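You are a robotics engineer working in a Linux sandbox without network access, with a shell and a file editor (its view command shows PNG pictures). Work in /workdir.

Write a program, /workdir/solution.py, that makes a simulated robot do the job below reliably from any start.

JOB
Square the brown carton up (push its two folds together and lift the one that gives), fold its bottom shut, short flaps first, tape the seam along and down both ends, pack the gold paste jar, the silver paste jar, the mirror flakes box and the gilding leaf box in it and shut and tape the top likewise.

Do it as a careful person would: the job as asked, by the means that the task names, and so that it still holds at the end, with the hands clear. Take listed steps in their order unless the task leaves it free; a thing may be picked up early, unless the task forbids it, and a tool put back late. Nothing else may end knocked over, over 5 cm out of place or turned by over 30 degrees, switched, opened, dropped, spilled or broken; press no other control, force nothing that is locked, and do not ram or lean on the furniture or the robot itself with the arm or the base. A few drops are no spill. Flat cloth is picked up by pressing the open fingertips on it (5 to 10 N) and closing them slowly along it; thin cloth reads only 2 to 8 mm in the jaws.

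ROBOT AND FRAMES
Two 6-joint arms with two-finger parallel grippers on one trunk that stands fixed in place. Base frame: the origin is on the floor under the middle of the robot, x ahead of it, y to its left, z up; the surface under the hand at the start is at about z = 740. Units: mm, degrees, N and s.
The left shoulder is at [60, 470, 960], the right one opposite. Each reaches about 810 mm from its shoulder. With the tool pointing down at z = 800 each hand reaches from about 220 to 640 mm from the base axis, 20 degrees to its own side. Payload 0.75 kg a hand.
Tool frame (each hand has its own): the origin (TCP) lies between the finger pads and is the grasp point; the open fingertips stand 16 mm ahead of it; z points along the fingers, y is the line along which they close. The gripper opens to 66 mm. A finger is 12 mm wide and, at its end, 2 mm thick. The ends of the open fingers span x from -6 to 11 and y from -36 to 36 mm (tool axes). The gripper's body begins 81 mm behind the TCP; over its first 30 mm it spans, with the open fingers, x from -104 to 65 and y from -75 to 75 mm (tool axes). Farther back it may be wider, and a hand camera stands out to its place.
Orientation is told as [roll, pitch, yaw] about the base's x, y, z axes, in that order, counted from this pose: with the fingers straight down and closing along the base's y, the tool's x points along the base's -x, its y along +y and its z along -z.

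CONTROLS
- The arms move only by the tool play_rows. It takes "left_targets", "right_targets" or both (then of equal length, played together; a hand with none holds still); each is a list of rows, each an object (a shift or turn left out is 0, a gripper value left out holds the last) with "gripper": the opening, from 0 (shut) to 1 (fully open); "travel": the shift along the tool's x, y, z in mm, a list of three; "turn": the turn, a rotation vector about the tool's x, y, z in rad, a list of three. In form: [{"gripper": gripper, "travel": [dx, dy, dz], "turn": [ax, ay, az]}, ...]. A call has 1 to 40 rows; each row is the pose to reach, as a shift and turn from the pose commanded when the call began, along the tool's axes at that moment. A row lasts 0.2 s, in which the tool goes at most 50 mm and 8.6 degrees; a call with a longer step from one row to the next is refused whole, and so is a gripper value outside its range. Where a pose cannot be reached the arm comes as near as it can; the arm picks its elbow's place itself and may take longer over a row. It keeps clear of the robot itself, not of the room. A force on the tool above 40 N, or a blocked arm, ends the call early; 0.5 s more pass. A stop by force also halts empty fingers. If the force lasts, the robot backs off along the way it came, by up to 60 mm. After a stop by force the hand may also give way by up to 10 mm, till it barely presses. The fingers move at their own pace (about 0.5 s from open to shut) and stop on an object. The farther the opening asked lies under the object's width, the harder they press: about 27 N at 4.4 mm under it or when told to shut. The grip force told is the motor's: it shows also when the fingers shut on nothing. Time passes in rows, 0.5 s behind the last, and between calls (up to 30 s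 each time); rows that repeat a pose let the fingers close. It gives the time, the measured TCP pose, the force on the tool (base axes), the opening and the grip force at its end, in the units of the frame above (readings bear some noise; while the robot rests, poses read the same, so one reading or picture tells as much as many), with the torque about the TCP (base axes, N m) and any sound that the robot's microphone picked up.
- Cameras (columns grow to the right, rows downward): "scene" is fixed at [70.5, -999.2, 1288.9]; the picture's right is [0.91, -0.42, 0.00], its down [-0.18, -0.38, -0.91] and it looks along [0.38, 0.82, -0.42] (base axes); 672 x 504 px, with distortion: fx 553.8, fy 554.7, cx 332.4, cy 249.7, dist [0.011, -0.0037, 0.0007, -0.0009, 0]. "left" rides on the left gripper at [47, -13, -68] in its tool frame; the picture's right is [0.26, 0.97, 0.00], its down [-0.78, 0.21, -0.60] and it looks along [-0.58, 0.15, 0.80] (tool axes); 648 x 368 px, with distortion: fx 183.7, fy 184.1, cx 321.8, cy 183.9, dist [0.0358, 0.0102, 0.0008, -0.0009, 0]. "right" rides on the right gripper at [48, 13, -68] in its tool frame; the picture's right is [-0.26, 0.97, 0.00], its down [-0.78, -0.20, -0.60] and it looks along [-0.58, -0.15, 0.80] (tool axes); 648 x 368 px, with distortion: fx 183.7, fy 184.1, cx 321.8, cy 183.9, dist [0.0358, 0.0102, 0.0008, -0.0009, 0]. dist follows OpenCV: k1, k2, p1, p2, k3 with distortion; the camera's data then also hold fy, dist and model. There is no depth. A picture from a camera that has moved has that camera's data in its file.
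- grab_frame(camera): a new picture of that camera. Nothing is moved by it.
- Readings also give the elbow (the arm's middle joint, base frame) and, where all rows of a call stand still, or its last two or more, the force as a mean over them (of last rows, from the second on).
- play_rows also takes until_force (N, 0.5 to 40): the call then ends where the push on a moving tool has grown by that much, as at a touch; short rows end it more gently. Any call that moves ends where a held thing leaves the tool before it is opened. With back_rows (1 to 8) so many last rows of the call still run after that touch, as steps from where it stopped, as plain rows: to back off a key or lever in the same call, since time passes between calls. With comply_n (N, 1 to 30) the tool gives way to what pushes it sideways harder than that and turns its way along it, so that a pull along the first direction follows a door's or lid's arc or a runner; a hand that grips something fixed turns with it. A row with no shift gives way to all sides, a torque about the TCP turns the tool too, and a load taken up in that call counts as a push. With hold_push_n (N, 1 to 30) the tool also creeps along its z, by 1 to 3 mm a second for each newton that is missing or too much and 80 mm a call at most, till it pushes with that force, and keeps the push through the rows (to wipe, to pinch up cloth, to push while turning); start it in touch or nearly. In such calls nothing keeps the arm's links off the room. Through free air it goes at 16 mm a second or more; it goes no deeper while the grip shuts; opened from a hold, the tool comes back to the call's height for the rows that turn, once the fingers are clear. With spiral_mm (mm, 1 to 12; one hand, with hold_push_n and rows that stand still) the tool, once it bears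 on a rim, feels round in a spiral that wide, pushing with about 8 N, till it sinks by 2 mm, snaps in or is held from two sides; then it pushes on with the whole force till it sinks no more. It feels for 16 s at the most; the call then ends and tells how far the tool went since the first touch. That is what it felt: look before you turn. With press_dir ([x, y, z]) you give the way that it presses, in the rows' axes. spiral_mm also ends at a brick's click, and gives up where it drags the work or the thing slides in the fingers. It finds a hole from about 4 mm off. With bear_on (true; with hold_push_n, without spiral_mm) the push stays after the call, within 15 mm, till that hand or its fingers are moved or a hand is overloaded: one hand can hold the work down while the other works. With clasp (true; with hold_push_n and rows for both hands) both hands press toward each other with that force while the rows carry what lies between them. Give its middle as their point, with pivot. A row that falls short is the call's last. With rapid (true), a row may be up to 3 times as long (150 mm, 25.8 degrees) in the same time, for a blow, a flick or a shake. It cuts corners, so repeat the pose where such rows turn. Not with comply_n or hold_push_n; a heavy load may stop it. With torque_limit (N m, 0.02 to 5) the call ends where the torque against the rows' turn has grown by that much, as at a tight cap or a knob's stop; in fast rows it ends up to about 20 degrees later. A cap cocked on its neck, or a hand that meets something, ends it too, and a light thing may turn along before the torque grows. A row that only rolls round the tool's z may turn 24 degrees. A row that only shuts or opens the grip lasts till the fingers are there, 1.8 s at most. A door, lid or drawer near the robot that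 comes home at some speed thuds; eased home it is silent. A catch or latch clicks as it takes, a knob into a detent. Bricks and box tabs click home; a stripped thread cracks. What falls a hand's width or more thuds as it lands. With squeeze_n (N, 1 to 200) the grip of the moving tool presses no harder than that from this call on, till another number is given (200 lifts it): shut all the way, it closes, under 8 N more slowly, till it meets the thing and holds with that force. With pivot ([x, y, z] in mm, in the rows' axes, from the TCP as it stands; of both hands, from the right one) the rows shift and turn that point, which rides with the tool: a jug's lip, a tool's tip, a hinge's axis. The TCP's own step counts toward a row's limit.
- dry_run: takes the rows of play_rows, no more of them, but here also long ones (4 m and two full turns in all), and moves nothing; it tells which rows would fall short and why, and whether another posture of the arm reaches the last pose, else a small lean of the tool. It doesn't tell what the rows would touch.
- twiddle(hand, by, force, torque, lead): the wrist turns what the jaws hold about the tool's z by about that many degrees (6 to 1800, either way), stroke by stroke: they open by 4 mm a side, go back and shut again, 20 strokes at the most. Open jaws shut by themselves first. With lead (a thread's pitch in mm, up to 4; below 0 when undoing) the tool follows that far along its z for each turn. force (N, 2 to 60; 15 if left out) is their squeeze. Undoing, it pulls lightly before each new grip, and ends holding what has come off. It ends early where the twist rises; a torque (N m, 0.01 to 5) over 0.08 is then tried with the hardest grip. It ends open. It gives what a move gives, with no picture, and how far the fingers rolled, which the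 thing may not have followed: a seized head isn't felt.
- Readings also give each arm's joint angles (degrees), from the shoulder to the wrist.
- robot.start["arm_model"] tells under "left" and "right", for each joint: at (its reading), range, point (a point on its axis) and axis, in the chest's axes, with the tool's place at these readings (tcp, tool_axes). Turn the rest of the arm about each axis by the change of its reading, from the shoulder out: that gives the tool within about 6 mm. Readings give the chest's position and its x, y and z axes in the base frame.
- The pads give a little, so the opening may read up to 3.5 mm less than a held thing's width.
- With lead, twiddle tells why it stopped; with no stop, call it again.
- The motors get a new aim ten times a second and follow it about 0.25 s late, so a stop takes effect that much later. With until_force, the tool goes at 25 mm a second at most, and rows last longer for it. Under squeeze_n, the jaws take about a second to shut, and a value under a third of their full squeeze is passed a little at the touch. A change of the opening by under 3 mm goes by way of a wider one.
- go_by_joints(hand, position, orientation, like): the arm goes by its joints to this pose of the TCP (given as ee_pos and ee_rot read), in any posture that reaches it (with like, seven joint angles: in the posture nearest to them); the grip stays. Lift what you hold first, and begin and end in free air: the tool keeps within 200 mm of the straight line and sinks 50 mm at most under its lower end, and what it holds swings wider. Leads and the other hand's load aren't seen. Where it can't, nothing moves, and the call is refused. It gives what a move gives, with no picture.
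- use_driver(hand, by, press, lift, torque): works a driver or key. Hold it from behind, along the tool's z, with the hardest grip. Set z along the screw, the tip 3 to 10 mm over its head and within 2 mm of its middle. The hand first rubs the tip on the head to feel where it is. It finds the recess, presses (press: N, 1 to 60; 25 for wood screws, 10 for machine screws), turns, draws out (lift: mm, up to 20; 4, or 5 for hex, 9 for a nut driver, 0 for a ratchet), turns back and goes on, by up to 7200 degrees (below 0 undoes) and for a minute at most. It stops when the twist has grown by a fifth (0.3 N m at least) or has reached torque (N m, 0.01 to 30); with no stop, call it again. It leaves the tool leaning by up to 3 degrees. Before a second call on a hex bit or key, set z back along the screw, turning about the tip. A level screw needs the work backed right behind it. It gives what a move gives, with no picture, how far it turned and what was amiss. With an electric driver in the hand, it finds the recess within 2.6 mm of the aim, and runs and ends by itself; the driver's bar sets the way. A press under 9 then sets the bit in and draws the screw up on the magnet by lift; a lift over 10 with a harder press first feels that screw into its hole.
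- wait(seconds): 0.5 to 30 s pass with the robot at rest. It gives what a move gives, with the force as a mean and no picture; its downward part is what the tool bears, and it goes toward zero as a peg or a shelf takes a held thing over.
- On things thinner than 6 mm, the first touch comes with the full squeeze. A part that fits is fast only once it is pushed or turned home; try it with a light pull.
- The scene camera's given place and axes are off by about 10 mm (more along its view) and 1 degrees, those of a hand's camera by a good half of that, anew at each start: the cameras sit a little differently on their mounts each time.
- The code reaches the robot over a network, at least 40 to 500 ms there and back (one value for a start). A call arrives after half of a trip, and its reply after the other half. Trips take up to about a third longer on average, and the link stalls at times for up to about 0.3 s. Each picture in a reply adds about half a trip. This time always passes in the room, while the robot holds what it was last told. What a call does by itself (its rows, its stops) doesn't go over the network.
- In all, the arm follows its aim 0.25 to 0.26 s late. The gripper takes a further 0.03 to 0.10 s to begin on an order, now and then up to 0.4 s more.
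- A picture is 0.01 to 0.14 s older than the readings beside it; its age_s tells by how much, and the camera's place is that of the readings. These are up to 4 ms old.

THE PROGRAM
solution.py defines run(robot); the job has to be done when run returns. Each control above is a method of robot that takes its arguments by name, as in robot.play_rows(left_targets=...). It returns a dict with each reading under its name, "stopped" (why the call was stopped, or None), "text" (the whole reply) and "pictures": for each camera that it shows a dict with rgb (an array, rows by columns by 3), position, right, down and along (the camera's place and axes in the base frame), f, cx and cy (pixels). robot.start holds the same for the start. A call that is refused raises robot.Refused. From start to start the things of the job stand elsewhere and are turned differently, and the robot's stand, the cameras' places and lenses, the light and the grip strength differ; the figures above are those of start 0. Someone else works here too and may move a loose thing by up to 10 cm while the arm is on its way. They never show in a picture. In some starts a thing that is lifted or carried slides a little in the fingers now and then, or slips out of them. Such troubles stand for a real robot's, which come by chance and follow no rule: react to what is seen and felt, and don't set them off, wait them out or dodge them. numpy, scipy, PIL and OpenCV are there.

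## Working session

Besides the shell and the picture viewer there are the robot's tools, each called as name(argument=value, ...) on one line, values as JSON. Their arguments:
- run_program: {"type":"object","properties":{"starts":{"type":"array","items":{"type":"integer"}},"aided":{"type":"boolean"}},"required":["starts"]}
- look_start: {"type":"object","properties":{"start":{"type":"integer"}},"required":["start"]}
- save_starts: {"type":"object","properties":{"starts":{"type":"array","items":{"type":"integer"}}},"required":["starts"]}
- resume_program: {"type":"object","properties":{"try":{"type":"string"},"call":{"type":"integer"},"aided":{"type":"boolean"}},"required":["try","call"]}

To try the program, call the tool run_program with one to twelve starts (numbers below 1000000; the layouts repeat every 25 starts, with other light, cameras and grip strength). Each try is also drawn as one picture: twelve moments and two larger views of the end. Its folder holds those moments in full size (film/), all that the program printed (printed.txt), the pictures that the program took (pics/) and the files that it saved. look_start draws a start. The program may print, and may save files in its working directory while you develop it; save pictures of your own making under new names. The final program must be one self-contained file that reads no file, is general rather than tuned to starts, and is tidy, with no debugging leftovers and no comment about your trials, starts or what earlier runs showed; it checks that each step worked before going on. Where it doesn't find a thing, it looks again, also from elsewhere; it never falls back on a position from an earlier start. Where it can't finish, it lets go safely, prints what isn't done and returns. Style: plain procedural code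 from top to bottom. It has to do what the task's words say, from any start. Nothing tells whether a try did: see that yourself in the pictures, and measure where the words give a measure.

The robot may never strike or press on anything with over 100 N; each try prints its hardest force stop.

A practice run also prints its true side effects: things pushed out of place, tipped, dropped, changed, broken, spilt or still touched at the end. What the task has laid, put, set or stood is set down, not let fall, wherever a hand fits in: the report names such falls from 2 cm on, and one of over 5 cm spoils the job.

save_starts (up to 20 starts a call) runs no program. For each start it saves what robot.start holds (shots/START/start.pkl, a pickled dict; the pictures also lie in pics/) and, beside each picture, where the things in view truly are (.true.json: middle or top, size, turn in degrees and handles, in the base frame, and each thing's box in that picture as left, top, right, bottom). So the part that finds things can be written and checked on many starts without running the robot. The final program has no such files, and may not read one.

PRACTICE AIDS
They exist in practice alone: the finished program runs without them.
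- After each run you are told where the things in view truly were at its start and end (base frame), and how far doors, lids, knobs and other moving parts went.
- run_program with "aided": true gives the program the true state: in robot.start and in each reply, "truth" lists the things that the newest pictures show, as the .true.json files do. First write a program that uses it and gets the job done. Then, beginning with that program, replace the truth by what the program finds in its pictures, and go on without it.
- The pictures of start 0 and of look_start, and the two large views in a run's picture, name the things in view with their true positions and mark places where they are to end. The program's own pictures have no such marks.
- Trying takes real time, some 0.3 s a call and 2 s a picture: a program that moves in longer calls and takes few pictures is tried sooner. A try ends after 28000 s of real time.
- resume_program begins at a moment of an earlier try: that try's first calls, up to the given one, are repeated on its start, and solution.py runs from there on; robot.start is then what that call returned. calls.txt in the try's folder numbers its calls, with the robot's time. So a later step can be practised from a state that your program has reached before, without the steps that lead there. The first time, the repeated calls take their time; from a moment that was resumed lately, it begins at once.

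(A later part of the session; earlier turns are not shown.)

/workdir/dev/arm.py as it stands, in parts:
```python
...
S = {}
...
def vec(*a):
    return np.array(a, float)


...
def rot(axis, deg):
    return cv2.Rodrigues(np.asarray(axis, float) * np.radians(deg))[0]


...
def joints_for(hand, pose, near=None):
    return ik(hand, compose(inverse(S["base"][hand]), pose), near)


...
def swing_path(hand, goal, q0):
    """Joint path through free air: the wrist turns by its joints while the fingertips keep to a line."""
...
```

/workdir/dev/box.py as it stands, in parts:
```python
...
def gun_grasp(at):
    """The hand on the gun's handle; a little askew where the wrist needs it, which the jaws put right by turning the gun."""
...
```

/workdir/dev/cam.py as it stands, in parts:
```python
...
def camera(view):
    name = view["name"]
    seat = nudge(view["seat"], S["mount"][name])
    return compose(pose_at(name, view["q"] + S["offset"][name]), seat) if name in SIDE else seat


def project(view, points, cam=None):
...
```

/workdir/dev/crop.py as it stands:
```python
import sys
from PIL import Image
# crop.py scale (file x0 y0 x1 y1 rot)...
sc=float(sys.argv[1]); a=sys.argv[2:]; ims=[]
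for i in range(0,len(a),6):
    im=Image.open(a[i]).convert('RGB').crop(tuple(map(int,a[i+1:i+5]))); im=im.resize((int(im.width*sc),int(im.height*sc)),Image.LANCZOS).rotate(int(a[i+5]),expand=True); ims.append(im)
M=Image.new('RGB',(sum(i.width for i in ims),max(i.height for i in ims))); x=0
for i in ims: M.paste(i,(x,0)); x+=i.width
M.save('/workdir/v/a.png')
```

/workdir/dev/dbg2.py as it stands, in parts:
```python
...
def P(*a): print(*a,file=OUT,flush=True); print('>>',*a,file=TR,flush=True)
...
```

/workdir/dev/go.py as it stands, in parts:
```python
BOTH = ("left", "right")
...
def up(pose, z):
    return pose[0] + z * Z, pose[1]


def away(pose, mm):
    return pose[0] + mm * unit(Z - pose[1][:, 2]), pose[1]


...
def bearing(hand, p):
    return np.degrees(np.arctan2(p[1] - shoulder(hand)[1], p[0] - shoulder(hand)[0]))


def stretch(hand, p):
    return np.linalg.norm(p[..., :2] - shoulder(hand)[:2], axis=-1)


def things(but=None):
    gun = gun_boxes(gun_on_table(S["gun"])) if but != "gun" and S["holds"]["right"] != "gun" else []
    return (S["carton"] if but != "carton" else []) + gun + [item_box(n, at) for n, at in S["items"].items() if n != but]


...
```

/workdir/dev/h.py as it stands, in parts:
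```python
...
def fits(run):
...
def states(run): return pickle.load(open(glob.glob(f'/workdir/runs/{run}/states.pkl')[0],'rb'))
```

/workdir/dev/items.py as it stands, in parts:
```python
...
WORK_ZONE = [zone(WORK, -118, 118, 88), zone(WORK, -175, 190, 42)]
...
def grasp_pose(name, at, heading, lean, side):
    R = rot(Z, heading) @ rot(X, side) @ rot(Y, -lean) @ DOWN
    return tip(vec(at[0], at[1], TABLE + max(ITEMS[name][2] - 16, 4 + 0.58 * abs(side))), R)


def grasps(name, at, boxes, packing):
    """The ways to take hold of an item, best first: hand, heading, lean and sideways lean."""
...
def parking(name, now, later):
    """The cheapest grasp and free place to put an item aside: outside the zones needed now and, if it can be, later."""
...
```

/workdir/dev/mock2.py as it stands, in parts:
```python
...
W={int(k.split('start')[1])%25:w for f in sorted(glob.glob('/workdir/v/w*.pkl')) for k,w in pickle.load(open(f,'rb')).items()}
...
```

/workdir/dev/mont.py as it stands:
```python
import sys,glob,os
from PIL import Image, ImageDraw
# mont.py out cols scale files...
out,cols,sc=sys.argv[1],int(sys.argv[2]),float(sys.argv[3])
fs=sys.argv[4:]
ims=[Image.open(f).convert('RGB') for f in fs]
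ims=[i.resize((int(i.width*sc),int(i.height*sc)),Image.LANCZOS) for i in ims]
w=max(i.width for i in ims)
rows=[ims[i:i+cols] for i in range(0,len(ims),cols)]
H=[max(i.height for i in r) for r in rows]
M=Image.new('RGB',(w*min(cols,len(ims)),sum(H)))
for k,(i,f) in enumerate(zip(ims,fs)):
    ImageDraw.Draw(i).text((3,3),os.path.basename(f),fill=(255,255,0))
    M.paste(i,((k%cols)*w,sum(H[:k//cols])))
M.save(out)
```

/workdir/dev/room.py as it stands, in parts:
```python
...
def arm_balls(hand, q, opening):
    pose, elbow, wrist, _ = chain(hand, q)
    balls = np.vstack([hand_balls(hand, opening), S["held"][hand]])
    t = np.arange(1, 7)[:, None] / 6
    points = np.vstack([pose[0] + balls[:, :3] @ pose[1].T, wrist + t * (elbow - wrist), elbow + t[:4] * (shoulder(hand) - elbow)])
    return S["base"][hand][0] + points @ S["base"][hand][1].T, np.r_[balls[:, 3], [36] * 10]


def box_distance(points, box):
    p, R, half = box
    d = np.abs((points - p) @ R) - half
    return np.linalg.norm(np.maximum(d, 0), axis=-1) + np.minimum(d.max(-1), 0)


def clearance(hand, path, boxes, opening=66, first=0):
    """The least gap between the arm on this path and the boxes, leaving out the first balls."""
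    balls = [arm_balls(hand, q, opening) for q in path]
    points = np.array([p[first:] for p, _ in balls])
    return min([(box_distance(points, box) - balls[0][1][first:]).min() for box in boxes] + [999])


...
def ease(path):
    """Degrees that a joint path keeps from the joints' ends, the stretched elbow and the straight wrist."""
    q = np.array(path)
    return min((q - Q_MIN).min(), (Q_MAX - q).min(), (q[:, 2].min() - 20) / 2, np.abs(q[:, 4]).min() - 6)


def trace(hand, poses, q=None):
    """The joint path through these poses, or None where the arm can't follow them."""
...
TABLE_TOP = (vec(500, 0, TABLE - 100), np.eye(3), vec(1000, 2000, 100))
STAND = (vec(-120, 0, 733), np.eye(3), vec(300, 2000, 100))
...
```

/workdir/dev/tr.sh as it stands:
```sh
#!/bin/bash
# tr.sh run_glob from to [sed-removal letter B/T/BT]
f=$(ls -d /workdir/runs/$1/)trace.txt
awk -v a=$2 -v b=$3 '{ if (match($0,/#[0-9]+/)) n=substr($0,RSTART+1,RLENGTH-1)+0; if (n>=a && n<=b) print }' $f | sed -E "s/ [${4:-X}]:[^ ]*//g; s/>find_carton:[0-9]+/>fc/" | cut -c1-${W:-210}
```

View /workdir/v/a.png

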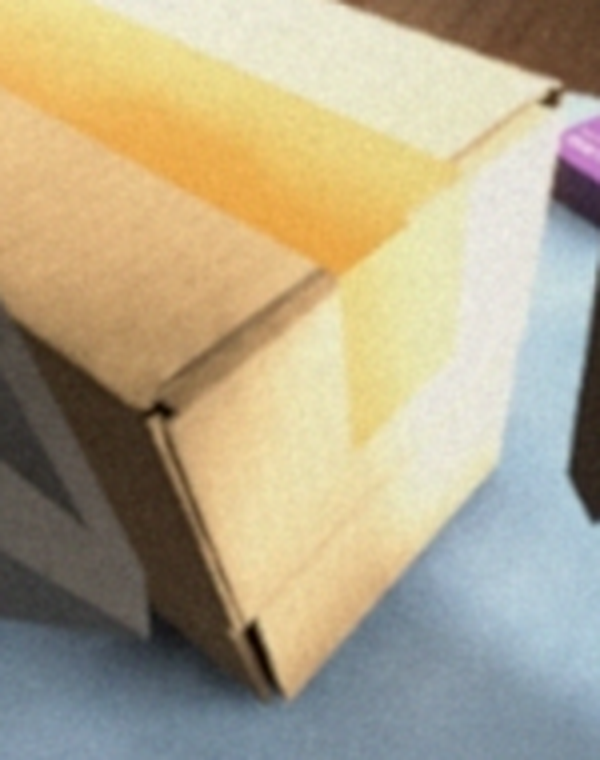

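```bash
cd /workdir/dev; cat h.py; cat mock2.py | head -80; grep -E "sil |gol |gil " ../runs/053_start79/out.txt | cut -c1-130 | tail -14;  grep -E "gol " ../runs/053_start85/out.txt | cut -c1-130 | tail -5
```

```text
import pickle,sys,glob
for f in 'arm cam room see go items flat box main'.split(): exec(compile(open(f'/workdir/dev/{f}.py').read(),f+'.py','exec'))
np.set_printoptions(precision=1, suppress=True, linewidth=200)
class R0: start={}
begin(R0)
def fits(run):
    V={};out=[]
    with open(glob.glob(f'/workdir/runs/{run}/fits.pkl')[0],'rb') as f:
        while 1:
            try: k,d=pickle.load(f)
            except EOFError: break
            if k=='view': V[d['id']]=d
            else: d['kind']=k; d['views']=[V[i] for i in d['views']]; out.append(d)
    return out
def states(run): return pickle.load(open(glob.glob(f'/workdir/runs/{run}/states.pkl')[0],'rb'))
"""kinematic dry run of the whole job with ideal vision: mock2.py [starts]"""
import os; os.environ['OMP_NUM_THREADS']=os.environ['OPENBLAS_NUM_THREADS']='1'
import sys,pickle,time,traceback,copy,glob
from multiprocessing import Pool
for f in 'arm cam room see go items flat box'.split(): exec(compile(open(f'/workdir/dev/{f}.py').read(),f'/workdir/dev/{f}.py','exec'))
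np.set_printoptions(precision=0,suppress=True,linewidth=200)
W={int(k.split('start')[1])%25:w for f in sorted(glob.glob('/workdir/v/w*.pkl')) for k,w in pickle.load(open(f,'rb')).items()}
for f in sorted(glob.glob('/workdir/runs/*/states.pkl')):
    if int(f.split('/')[3][:3])>43:
        for k,st in pickle.load(open(f,'rb')).values():
            if k==1: W[int(f.split('start')[1].split('/')[0])%25]={**{k:st[k] for k in('room','clutter','gun','items','offset','base','mount')},'flat':st['at'][:3]}
OUT=[]; where=lambda:'>'.join(f'{f.name}' for f in traceback.extract_stack() if f.filename[-7:] in('flat.py','tems.py','/box.py') or f.name in('travel','look_at'))[-40:]+':%d'%[f.lineno for f in traceback.extract_stack() if f.filename[-7:] in('flat.py','tems.py','/box.py')][-1]
class M:
    def __init__(s,n): s.start=pickle.load(open(f'/workdir/shots/{n}/start.pkl','rb')); s.r=dict(s.start,stopped=None,heard='rip snap'); s.n=0; s.pics=0
    def done(s):
        for h in S['aim']:
            q=S['aim'][h]-S['offset'][h]; p,R=fk(h,q); s.r[h+'_joint angles']=list(np.insert(q,2,0))
            s.r[h+'_ee_pos']=list(p); s.r[h+'_ee_rot']=list(Rot.from_matrix(R@DOWN).as_euler('xyz',degrees=True))
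        return dict(s.r)
    def play_rows(s,**k):
        w=where(); s.n+=1
        for h in SIDE:
            q=np.delete(s.r[h+'_joint angles'],2); jump=0
            for row in k.get(h+'_targets',[]):
                q1=ik(h,compose(S['sent'][h],(np.array(row['travel']),rot(np.degrees(row['turn']),1))),q)
                if q1 is None: OUT.append(f'unreach {h} {w}'); break
                if row is not k[h+'_targets'][0]: jump=max(jump,np.abs(q1-q).max())
                q=q1
                if row['gripper'] or not S['holds'][h]: s.r[h+'_gripper_width']=max(66*row['gripper'],48 if 'take_item' in w else 21 if 'take_gun' in w else 3 if 'stand_up' in w else 0)
            if jump>24: OUT.append(f'jump{jump:.0f} {h} {w}')
        s.r['time_s']+=.8+.2*max(len(k.get(h+'_targets',[])) for h in SIDE); return s.done()
    def go_by_joints(s,**k): return s.done()
    def wait(s,seconds): s.r['time_s']+=seconds; return s.done()
def look(*n): S['robot'].pics+=len(n); return [0]
def fit_carton(s,x,v,wide=1): return x,1
def check_gun(*c): pass
def fit_item(n,at,v): return at,1
def heard(s): return s=='rip' or 'roll' not in where()
def find(what,at,*a): return at
play0=play
def play(paths,*a,**k):
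    w=where(); full={h:paths.get(h,[S['aim'][h]]) for h in SIDE}; g=arm_gap(full,30)
    if g<5: OUT.append(f'arms{g:.0f} {w}')
    for h,p in paths.items():
        op=66*S['grip'][h]; c=clearance(h,p,[STAND],op)
        if c<8: OUT.append(f'stand{c:.0f} {h} {w}')
        c=clearance(h,p,things(),op) if 'travel' in w else clearance(h,p,things('carton'),op,12) if 'item' not in w and 'aside' not in w else 99
        if c<4: OUT.append(f'near{c:.0f} {h} {w}')
        q=np.array(p); e=min((q-Q_MIN).min(),(Q_MAX-q).min())
        if q[:,2].min()<(44 if S['load'][h][0] else 28): OUT.append(f'elbow{q[:,2].min():.0f} {h} {w}')
        if e<2: OUT.append(f'limit{e:.0f} {h} {w}')
    if os.environ.get('V') and os.environ['V'] in w: OUT.append(f'\n{w} '+str({h[0]:(len(p),p[-1]) for h,p in paths.items()}).replace('array',''))
    play0(paths,*a,**k)
for nm in('put_aside','slide_flat','raise_fold'):
    def mk(nm,f):
        def g(*a):
            b=copy.deepcopy(S['items']); f(*a); OUT.append(f"[{a[0][:3]} {S['home'][0][0]} {b[a[0]][:2]}>{S['items'][a[0]][:2]}]" if nm=='put_aside' else f"[{nm[:5]} {S['at'][:3]}]")
        return g
    globals()[nm]=mk(nm,globals()[nm])
def job(n):
    OUT.clear(); t=time.time(); m=M(n); begin(m); S.update(copy.deepcopy(W[n])); set_carton('lying',np.r_[W[n]['flat'],2.2])
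    for h,p in SURVEY.items(): resync(h); S['aim'][h]=joints_for(h,(vec(*p[-1][:3]),slant(np.eye(3),*p[-1][3:]))); S['sent'][h]=command(h,S['aim'][h],0*Z)
    S['last']=m.done()
    try:
        for name,f in STEPS[1:]: f()
    except Trouble as e: OUT.append(f'TROUBLE {name}: {e} '+str([(f.name,f.lineno) for f in traceback.extract_tb(e.__traceback__)][1:5]))
    except Exception: OUT.append(traceback.format_exc()[-600:])
    return f"L{n} cpu{time.time()-t:.0f} sim{m.r['time_s']:.0f} calls{m.n} pics{m.pics}",list(dict.fromkeys(OUT))
if __name__=='__main__':
    seen=set(); import re; key=lambda x:x if x[0] in '[T' else re.sub(r'^([a-z]+)-?\d+',r'\1',x)
    for h,o in Pool(2).imap(job,[int(a) for a in sys.argv[1:]] or sorted(W)):
        print(h,'; '.join(x for x in o if key(x) not in seen).replace('.',''),flush=True); seen|=set(map(key,o))
  #27 gil >survey:918 [568 -80 52] moved[0 0 0] sh0.87 err[1 1 -1]
  #27 sil >survey:918 [625 48 -7] moved[0 0 0] sh0.95 err[2 4 0]
  #43 gil slid>put_>take>find:928 [568 -82 52] moved[-1 -2 0] sh0.81 err[0 -1 -1]
  #47 gil slid>put_>take_item:1050 [567 -82 51] moved[-1 0 -1] sh0.69 err[-1 -1 -1]
  #49 gil slid>put_>take_item:1052 [570 -77 52] moved[2 5 0] sh0.42 err[3 4 -1]
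  #60 gil slid>put_>find:928 [600 -191 27] moved[0 -1 0] sh0.72 err[-1 -2 0]
  #266 gol pack>take>find:928 [315 188 26] moved[1 -1 -3] sh0.65 err[-1 3 0]
  #268 gol pack>take_item:1050 [316 188 30] moved[0 -1 4] sh0.77 err[-1 2 0]
  #270 gol pack>take_item:1052 [317 187 23] moved[1 -2 -3] sh0.75 err[0 1 0]
  #302 sil pack>take>find:928 [624 47 -2] moved[0 -1 5] sh0.65 err[2 3 0]
  #305 sil pack>take_item:1050 [625 46 1] moved[1 -1 4] sh0.47 err[2 2 0]
  #308 sil pack>take_item:1052 [626 44 -4] moved[2 -3 -1] sh0.47 err[3 0 0]
  #313 sil pack>take>find:928 [642 61 -19] moved[17 14 -17] sh0.07 err[-42 4 0]
  #318 sil pack>take>find:933 [689 60 11] moved[0 0 0] sh0.74 err[6 3 0]
  #293 gol pack>take>find:933 [394 -732 -8] moved[0 0 0] sh0.36 err[-280 -723 0]
  #295 gol pack>take>find:928 [395 -754 -22] moved[1 -23 -14] sh0.33 err[-279 -745 0]
  #298 gol pack>take>find:933 [398 -727 -13] moved[0 0 0] sh0.16 err[-277 -718 0]
  #301 gol pack>take>find:933 [392 -732 -17] moved[0 0 0] sh0.18 err[-282 -723 0]
  #305 gol pack>take>find:933 [676 -9 -8] moved[0 0 0] sh0.67 err[2 0 0]
```

```bash
cd /workdir/dev; ./tr.sh 053_start79 300 314 BT | sed -E 's/C\[[^]]*\]//' | cut -c1-150; ./tr.sh 053_start85 277 292 BT | sed -E 's/C\[[^]]*\]//' | cut -c1-150; python3 mont.py ../v/a.png 3 0.7 ../runs/053_start79/s30[258]_*.jpg ../runs/053_start79/s313_*.jpg ../runs/053_start85/s28[2-9]_*.jpg
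```

```text
>>   #300 fit pack>fc w1 [373 -37 -20 90 0 -1 -53 -56] sh0.85 err[-0.8  0.5 -0.4 -0.5]
>> == #300 471s pack the silver paste jar  gol[-74 -35 -68]t0
#301 478s pack>take_item:1041 L[606 64 838]e[1 -1 1]F[-12 9 2]w66.0 q48 R[311 -368 1029]e[1 2 -1]F[-4 -1 -3]w65.5 q112  gol[-74 -35 -68]t0 
>>   #302 sil pack>take>find:928 [624 47 -2] moved[0 -1 5] sh0.65 err[2 3 0]
#303 479s pack>take_item:1048 L[608 64 838]e[2 -1 0]F[10 -7 0]w66.0 q49  gol[-74 -35 -68]t0 
#304 480s pack>take_item:1048 L[612 56 807]e[0 0 1]F[-12 9 2]w66.0 q44  gol[-74 -35 -68]t0 
>>   #305 sil pack>take_item:1050 [625 46 1] moved[1 -1 4] sh0.47 err[2 2 0]
#306 481s pack>take_item:1051 L[612 56 807]e[0 -1 1]F[-2 1 -1]w66.0 q44  gol[-74 -35 -68]t0 
#307 482s pack>take_item:1051 L[618 51 777]e[-1 1 2]F[-13 10 3]w66.0 q39  gol[-74 -35 -68]t0 
>>   #308 sil pack>take_item:1052 [626 44 -4] moved[2 -3 -1] sh0.47 err[3 0 0]
#309 483s pack>take_item:1053 L[621 48 787]e[3 -2 12]F[-12 9 2]w66.0 q37  gol[-74 -35 -68]t0 
#310 484s pack>take_item:1053 L[620 46 782]e[2 -4 7]F[2 -2 2]w0.0 q37  gol[-74 -35 -68]t0 
#311 485s pack>take_item:1055 L[620 47 780]e[1 -3 5]F[-4 3 2]w66.0 q37  gol[-74 -35 -68]t0 
#312 488s pack>take_item:1056 L[605 63 836]e[0 0 -1]F[12 -9 -3]w66.0 q49  gol[-74 -35 -68]t0 
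>>   #313 sil pack>take>find:928 [642 61 -19] moved[17 14 -17] sh0.07 err[-42 4 0]
#314 489s pack>take>find:932 L[606 65 836]e[1 2 -2]F[-1 1 -1]w66.0 q49  gol[-74 -35 -68]t0 
#277 551s >splay:1714 L[425 111 836]e[-2 -4 5]F[-1 -1 7]w66.0 q82 R[335 -177 836]e[4 0 5]F[1 2 8]w66.0 q119   
#278 553s >splay:1715 L[421 99 877]e[0 0 1]F[-1 0 -4]w66.0 q78 R[338 -164 878]e[3 -2 2]F[-4 -4 -2]w65.5 q113   
#279 555s >splay:1716 L[420 98 967]e[-1 -1 0]F[1 0 -4]w66.0 q68 R[337 -164 968]e[2 -3 1]F[-1 0 -5]w65.5 q104   
#280 558s spla>fc L[293 126 1035]e[0 0 1]F[5 -5 2]w66.0 q109 R[285 -182 1036]e[2 -1 2]F[4 5 3]w65.5 q118   
>>   #283 fit spla>fc w1 [373 -32 -17 87 -1 1 -55 -53] sh0.90 err[-0.6 -0.1  0.1  0. ]
>> == #283 558s pack the gold paste jar  
#284 564s pack>take_item:1041 L[611 90 839]e[-1 1 2]F[-10 6 1]w66.0 q54 R[311 -371 1030]e[1 -1 0]F[-4 -2 -2]w65.5 q113   
>>   #285 gol pack>take>find:928 [660 22 -10] moved[32 -47 -6] sh0.42 err[2 5 0]
#286 568s pack>take>find:932 L[513 298 1015]e[0 1 1]F[8 -2 0]w66.0 q94 R[391 -27 1017]e[2 -2 3]F[-5 -8 -2]w65.5 q76   
>>   #289 gol pack>take>find:933 [394 -732 -13] moved[0 0 0] sh0.32 err[-280 -723 0]
#290 575s pack>take>find:932 L[378 127 1014]e[0 0 -1]F[0 1 2]w66.0 q99 R[547 -175 1016]e[1 -2 2]F[-10 -3 -2]w65.5 q70   
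```

View /workdir/v/a.png

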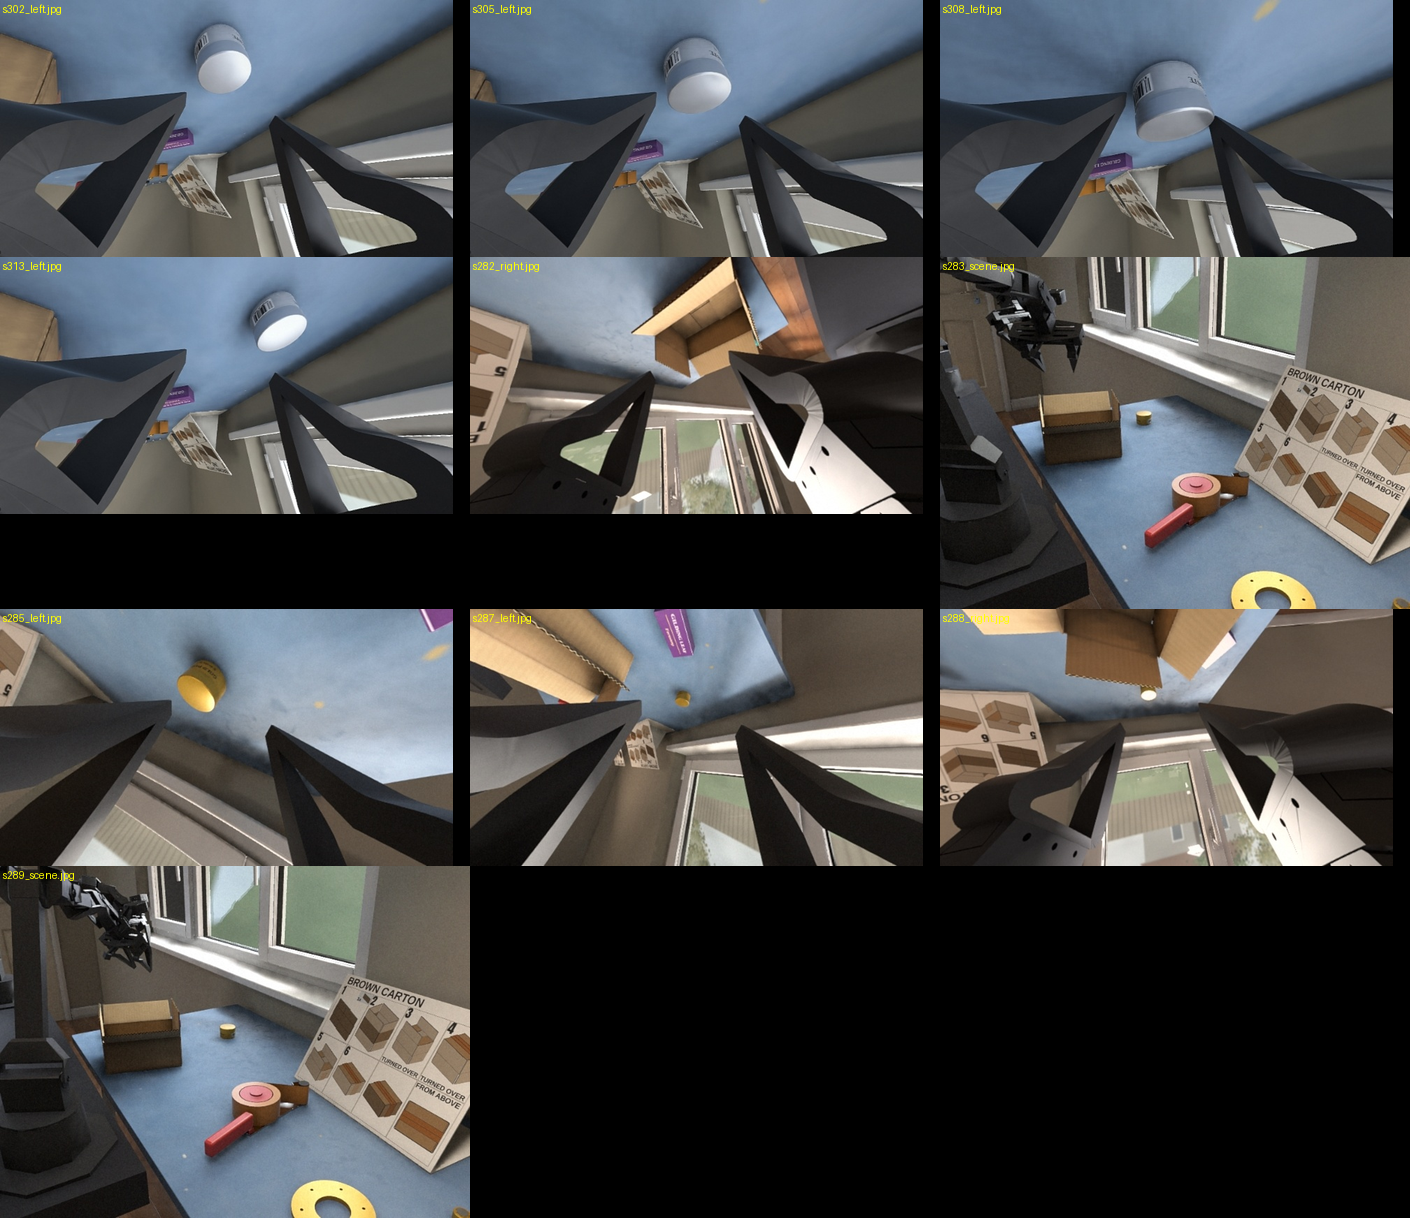

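```bash
cd /workdir/dev; cat > t7.py <<'E'
exec(open('h.py').read())
for run,name in (('053_start79','silver paste jar'),('053_start85','gold paste jar'),('053_start87','gilding leaf box')):
    st=states(run); k,s=st[max(st)]; S.update(s); at=S['items'][name]; print(run,at,{h:round(stretch(h,at)) for h in BOTH},S['items'])
    print(list(grasps(name,at,things(name),False))[:3], parking(name,WORK_ZONE,[]))
    for h in BOTH:
      for lean in 42,52,60,66:
        pose=grasp_pose(name,at,bearing(h,at),lean,0); path=trace(h,[pose,away(pose,70)])
        print(h,lean,joints_for(h,pose),path and (round(ease(path)),round(clearance(h,path,things(name))),round(clearance(h,path,[TABLE_TOP],first=12))))
st=states('053_start81'); k,s=st[max(st)]; S.update(s); print(S['gun'],S['aim']); g=up(gun_grasp(S['gun']),62); q=joints_for('right',g); print(q)
p=swing_path('right',g,S['aim']['right'])
for q in p[::3]+p[-1:]: print(q,[round(clearance('right',[q],b,53)) for b in (things(),[TABLE_TOP],[STAND])])
q=joints_for('right',gun_grasp(S['gun'])); P,r=arm_balls('right',q,53); print(q,box_distance(P,STAND)-r)
E
python3 t7.py
```

```text
053_start79 [689.4  60.4  10.8] {'left': 751, 'right': 823} {'silver paste jar': array([689.4,  60.4,  10.8]), 'mirror flakes box': array([481.5, 190.6, -33.6]), 'gilding leaf box': array([ 600.3, -191.4,   27.5])}
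[] None
left 42 None None
left 52 [33.6 70.1 41.1 -0.6 17.   0.5] (0, 37, 28)
left 60 [33.6 68.3 50.  -5.1  1.9  5. ] (-4, 31, 12)
left 66 [  33.6   68.5   53.9 -179.     8.3  178.8] (-4, 30, 1)
right 42 None None
right 52 None None
right 60 None None
right 66 None None
053_start85 [676.4  -9.2  -8.4] {'left': 781, 'right': 770} {'gold paste jar': array([676.4,  -9.2,  -8.4]), 'mirror flakes box': array([371.6, 219. , 178.4]), 'gilding leaf box': array([531.8, 160.5, -33.4]), 'silver paste jar': array([342.9, 131.7, -80.1])}
[] None
left 42 None None
left 52 None None
left 60 [38.  81.  24.5  0.2 14.8  0. ] None
left 66 [38.  78.7 33.3  0.6  2.3 -0.3] None
right 42 None None
right 52 [36.5 82.8 15.6  0.4 29.8 -0.1] None
right 60 [36.5 75.1 36.3  1.   8.8 -0.7] (-5, 4, 12)
right 66 [  36.5   74.4   41.9  176.9    2.1 -176.6] (-4, -9, 1)
053_start87 [613.5  35.4  71.3] {'left': 704, 'right': 750} {'gilding leaf box': array([613.5,  35.4,  71.3])}
[] None
left 42 [37.4 62.5 53.5  0.9 21.9 -0.6] (7, -1, 38)
left 52 [37.4 60.3 64.2  4.4  3.4 -4.1] (-3, -17, 20)
left 60 [  37.4   60.6   69.5  178.9   10.2 -178.5] (-4, -15, 4)
left 66 [  37.4   61.8   71.9  179.6   19.8 -179.2] (-5, -10, -7)
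right 42 None None
right 52 [42.6 70.6 41.5 -0.7 16.1  0.5] (-1, -31, 20)
right 60 [42.6 69.  50.2 -9.   1.   8.9] (-5, -31, 4)
right 66 [  42.6   69.3   53.9 -179.1    9.   179. ] (-4, -28, -7)
[ 387.7 -600.8   12. ] {'left': array([53.9, -7.5, 99.3,  1.7, 57.2, -3. ]), 'right': array([ 50.9, -16.7, 108. ,   1.5,  57.9,  -3. ])}
[-53.1   9.2 145.8  81.2  35.   41.5]
[ 43.4 -16.  110.7   7.2  56.3   0.2] [175, 284, 191]
[ 21.2 -12.3 118.8  24.3  51.4   9.7] [175, 240, 191]
[ -1.1  -6.8 126.9  41.4  46.5  19.3] [180, 181, 191]
[-23.4  -0.2 135.   58.4  41.6  28.8] [90, 129, 145]
[-45.6   6.8 143.1  75.5  36.6  38.3] [31, 81, 25]
[-53.1   9.2 145.8  81.2  35.   41.5] [25, 66, -15]
[-53.1  24.7 144.9 102.   35.4  16.1] [142.5 154.3 125.9 139.  102.  118.  117.2 133.2  79.4  97.1 103.8 121.4  55.   60.2  65.4  70.8  76.   81.1  70.2  75.4  80.6  86.   91.2  96.3 125.7 111.3 -25.5   7.5  30.9  26.7  44.4  91.6 140.1
 189.1 238.2 287.4 336.6 295.3 254.1 212.8 171.6]
```

```bash
cd /workdir/dev; cat > t8.py <<'E'
exec(open('h.py').read())
F=fits('053_start81'); d=F[-1]; S.update(d['S']); v=[v for v in d['views'] if v['name']=='scene'][0]
im=v['rgb'][...,::-1].copy()
for y in range(-750,-400,50):
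    p=project(v,vec(180,y,833)); cv2.circle(im,tuple(map(int,p)),2,(0,255,255),-1); cv2.putText(im,str(y),tuple(map(int,p+3)),0,.35,(0,255,255))
q=joints_for('right',gun_grasp(S['gun'])); P,r=arm_balls('right',q,53); print(P[24:31],r[24:31])
for p,rr in zip(P[:31],r): cv2.circle(im,tuple(map(int,project(v,p))),int(rr*v['f']/np.linalg.norm(p-camera(v)[0])),(0,255,0),1)
cv2.imwrite('../v/a.png',cv2.resize(im[200:,:450],None,fx=2,fy=2))
import mock2
for n,w in sorted(mock2.W.items()):
    S.update(w); q=joints_for('right',gun_grasp(S['gun'])); P,r=arm_balls('right',q,53); print(n,S['gun'].round(),P[26].round(),round(clearance('right',[q],[STAND],53)),end=' | ')
E
python3 t8.py
```

```text
[[ 317.3 -646.4  852.9]
 [ 300.1 -650.1  841.3]
 [ 184.5 -661.3  785.2]
 [ 207.5 -656.4  819.7]
 [ 244.  -648.7  843.5]
 [ 228.6 -652.   875.7]
 [ 200.9 -657.8  910.7]] [13.  9. 30. 20. 34. 38. 36.]
0 [ 442. -460.   -4.] [ 231. -450.  785.] 21 | 1 [ 428. -475.   23.] [ 240. -574.  785.] 30 | 2 [ 439. -528.    3.] [ 229. -554.  785.] 19 | 3 [ 500. -566.   22.] [ 310. -661.  785.] 100 | 4 [ 441. -550.   27.] [ 260. -660.  785.] 50 | 5 [ 447. -542.    4.] [ 237. -574.  785.] 27 | 6 [ 388. -601.   12.] [ 184. -661.  785.] -26 | 7 [ 430. -450.   19.] [ 236. -535.  785.] 26 | 8 [ 441. -632.   10.] [ 236. -687.  785.] 26 | 9 [ 454. -478.   12.] [ 251. -538.  785.] 41 | 10 [ 454. -462.   22.] [ 265. -558.  785.] 55 | 11 [ 420. -405.   15.] [ 220. -475.  785.] 10 | 12 [ 489. -522.   16.] [ 290. -595.  785.] 80 | 14 [ 434. -613.    9.] [ 228. -664.  785.] 18 | 15 [ 426. -417.    3.] [ 215. -433.  785.] 5 | 17 [ 506. -586.    7.] [ 299. -629.  785.] 89 | 18 [ 509. -618.   16.] [ 310. -691.  785.] 100 | 19 [ 429. -411.   18.] [ 233. -493.  785.] 23 | 21 [ 422. -387.    6.] [ 214. -428.  785.] 4 | 22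 [ 519. -525.   -0.] [ 308. -541.  785.] 98 | 23 [ 445. -653.   27.] [ 265. -765.  785.] 55 | 
```

View /workdir/v/a.png

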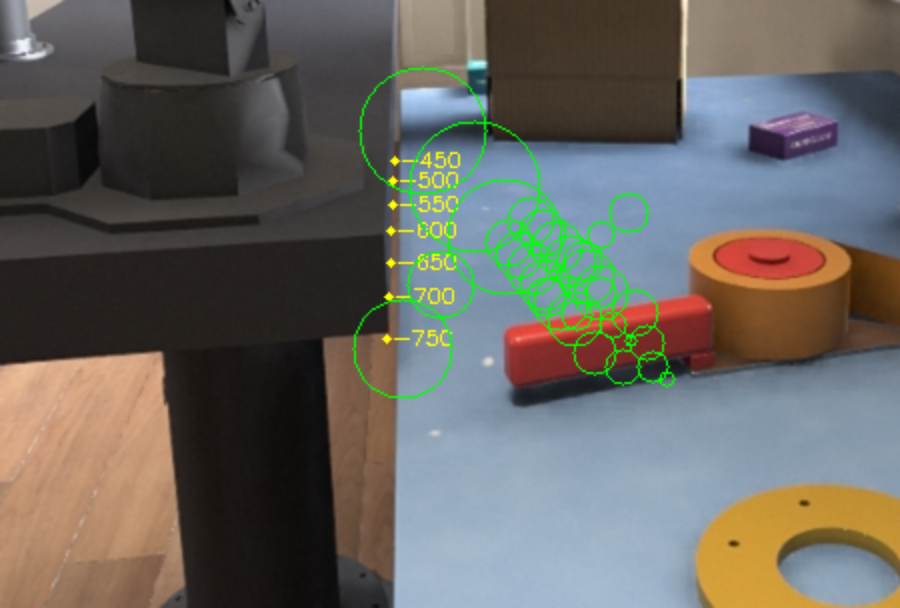

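```bash
cd /workdir/dev; python3 crop.py 3 ../runs/053_start84/end150.png 250 100 470 330 180 ../runs/053_start84/end-160.png 190 100 440 330 180; grep -h " gun \[" ../runs/0[45]*/out.txt | grep -v slid | grep -oE "moved\[[^]]*\]" | tr -d 'moved[]' | awk '{d=sqrt($1*$1+$2*$2); if(d>14) print}' | head; grep -h "take_item:1050" ../runs/053*/out.txt | sed -E 's/.*#[0-9]+ (...) .*moved/\1/' | tr '\n' ';'; echo; grep -hE "take>find:9(33|28)" ../runs/0[45]*/out.txt | awk '/933|sh0\.[0-4]/' | cut -c1-100 | head -0; for d in ../runs/053*; do echo $d $(grep -E "take>find:928" $d/out.txt | sed -E 's/.*#[0-9]+ (...) .*sh(0...).*/\1\2/' | tr '\n' ' '); done
```

```text
-22 -42 -3
gol[0 0 -13] sh0.42 err[0 2 0];gol[0 0 -12] sh0.35 err[-1 2 0];sil[0 0 0] sh0.84 err[0 2 0];mir[0 0 0] sh0.91 err[-1 2 0];gil[0 0 0] sh0.93 err[-1 1 0];mir[0 0 0] sh0.74 err[-1 3 1];gil[-1 0 -1] sh0.69 err[-1 -1 -1];gol[0 -1 4] sh0.77 err[-1 2 0];sil[1 -1 4] sh0.47 err[2 2 0];gil[0 1 0] sh0.40 err[1 2 1];mir[0 0 0] sh0.63 err[-1 1 0];gol[-1 0 0] sh0.87 err[-1 0 0];gil[0 0 0] sh0.86 err[1 1 -1];mir[-1 -1 0] sh0.81 err[0 2 -1];sil[0 0 3] sh0.91 err[0 1 0];gol[0 0 -3] sh0.53 err[1 0 0];sil[0 0 1] sh0.91 err[1 2 0];mir[0 0 0] sh0.84 err[1 2 -1];gil[0 0 1] sh0.79 err[1 0 0];gil[0 0 0] sh0.84 err[-2 1 0];sil[0 0 -7] sh0.84 err[0 0 0];mir[0 0 0] sh0.93 err[-1 2 -1];gol[0 0 3] sh0.84 err[1 1 0];sil[-1 1 0] sh0.02 err[46 40 0];sil[0 0 1] sh0.81 err[0 2 0];mir[0 0 0] sh0.91 err[1 2 0];
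../runs/053_start77 gol0.56 gol0.47 sil0.79 mir0.86 gil0.93
../runs/053_start79 mir0.81 gil0.81 gol0.65 sil0.65 sil0.07
../runs/053_start81 gil0.42 gil0.40 gil0.53 mir0.72 gol0.91
../runs/053_start84 gil0.93 mir0.88 sil0.93 gol0.49 sil0.93 mir0.91 gil0.91
../runs/053_start85 gil0.90 sil0.79 gol0.42 gol0.33
../runs/053_start87 mir0.93 gol0.77 sil0.70 sil0.05 sil0.77 mir0.90
```

View /workdir/v/a.png

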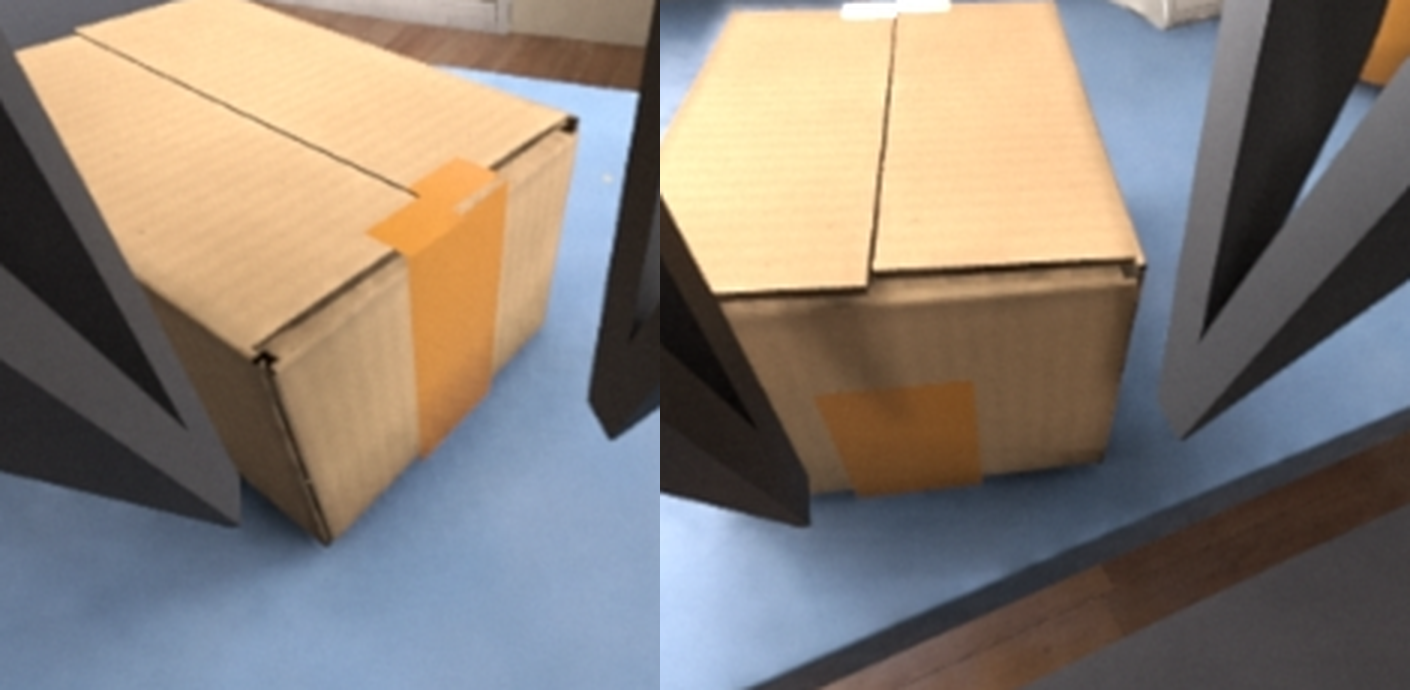

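```bash
cd /workdir/dev; cat > t8.py <<'E'
exec(open('h.py').read())
for d in fits('053_start84'):
    if d['kind']=='gun' and 'red tape gun' in d['T']:
        t=d['T']['red tape gun']; print(d['n'],(vec(*t['handles'][0])-t['centre'])@rot(Z,t['yaw']),t['size'],t['tilt'],end=' | ')
print(t)
E
python3 t8.py; grep -E "^#(785|79[2-9]|800) " ../runs/053_start84/trace.txt | grep -oE "^#[0-9]+|C\[[^]]*\]" | tr '\n' ' '; grep -E "#78[0-9] fit" ../runs/053_start84/out.txt
```

```text
27 [-93.6 -18.    0. ] [307.0, 125.0, 58.0] 0 | 187 [-93.6 -18.    0. ] [307.0, 125.0, 58.0] 0 | 237 [-94.  -17.4   0. ] [307.0, 125.0, 58.0] 0 | 261 [-94.  -17.4   0. ] [307.0, 125.0, 58.0] 0 | 308 [-93.3 -16.9   0. ] [307.0, 125.0, 58.0] 0 | 314 [-93.3 -16.9   0. ] [307.0, 125.0, 58.0] 0 | 373 [-93.6 -16.9   0. ] [307.0, 125.0, 58.0] 0 | 591 [-93.6 -16.9   0. ] [307.0, 125.0, 58.0] 0 | 627 [-93.1 -18.    0. ] [307.0, 125.0, 58.0] 0 | 649 [-93.1 -18.    0. ] [307.0, 125.0, 58.0] 0 | 687 [-93.2 -17.5   0. ] [307.0, 125.0, 58.0] 0 | 711 [-93.2 -17.5   0. ] [307.0, 125.0, 58.0] 0 | 748 [-93.7 -17.3   0. ] [307.0, 125.0, 58.0] 0 | 771 [-93.7 -17.3   0. ] [307.0, 125.0, 58.0] 0 | 812 [-92.9 -17.    0. ] [307.0, 125.0, 58.0] 0 | {'name': 'red tape gun', 'centre': [450.0, -472.0, 769.0], 'size': [307.0, 125.0, 58.0], 'yaw': 14.0, 'tilt': 0, 'foot_top_z': [740.0, 798.0], 'handles': [[364.0, -511.0, 769.0]]}
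#792 C[376 -31 -19 87 47 0] #793 C[376 -31 -19 87 47 0] #794 C[376 -31 -19 87 47 0] #795 C[375 -31 -19 88 47 0] #796 C[375 -31 -19 88 47 0] #797 C[375 -31 -19 88 47 0] #798 C[375 -31 -19 88 47 0] #799 C[375 -31 -19 88 47 0] #800 C[375 -31 -19 88 47 0]   #784 fit tape>lay_tape:1631 w1 [376 -30 -19 86 88 91 49 50] sh0.79 err[-0.1  0.9  0.1 -1.1] B:,90,90, T:89,88,50,49
```

```bash
cd /workdir/dev; ls ../runs/053_start84/s{20[0-9],78[0-9]}_*; python3 mont.py ../v/a.png 2 1 ../runs/053_start84/s{204,205,785,786}_*.jpg
```

```text
../runs/053_start84/s201_left.jpg
../runs/053_start84/s202_right.jpg
../runs/053_start84/s203_scene.jpg
../runs/053_start84/s204_left.jpg
../runs/053_start84/s205_right.jpg
../runs/053_start84/s206_scene.jpg
../runs/053_start84/s782_left.jpg
../runs/053_start84/s783_right.jpg
../runs/053_start84/s784_scene.jpg
../runs/053_start84/s785_left.jpg
../runs/053_start84/s786_right.jpg
../runs/053_start84/s787_scene.jpg
```

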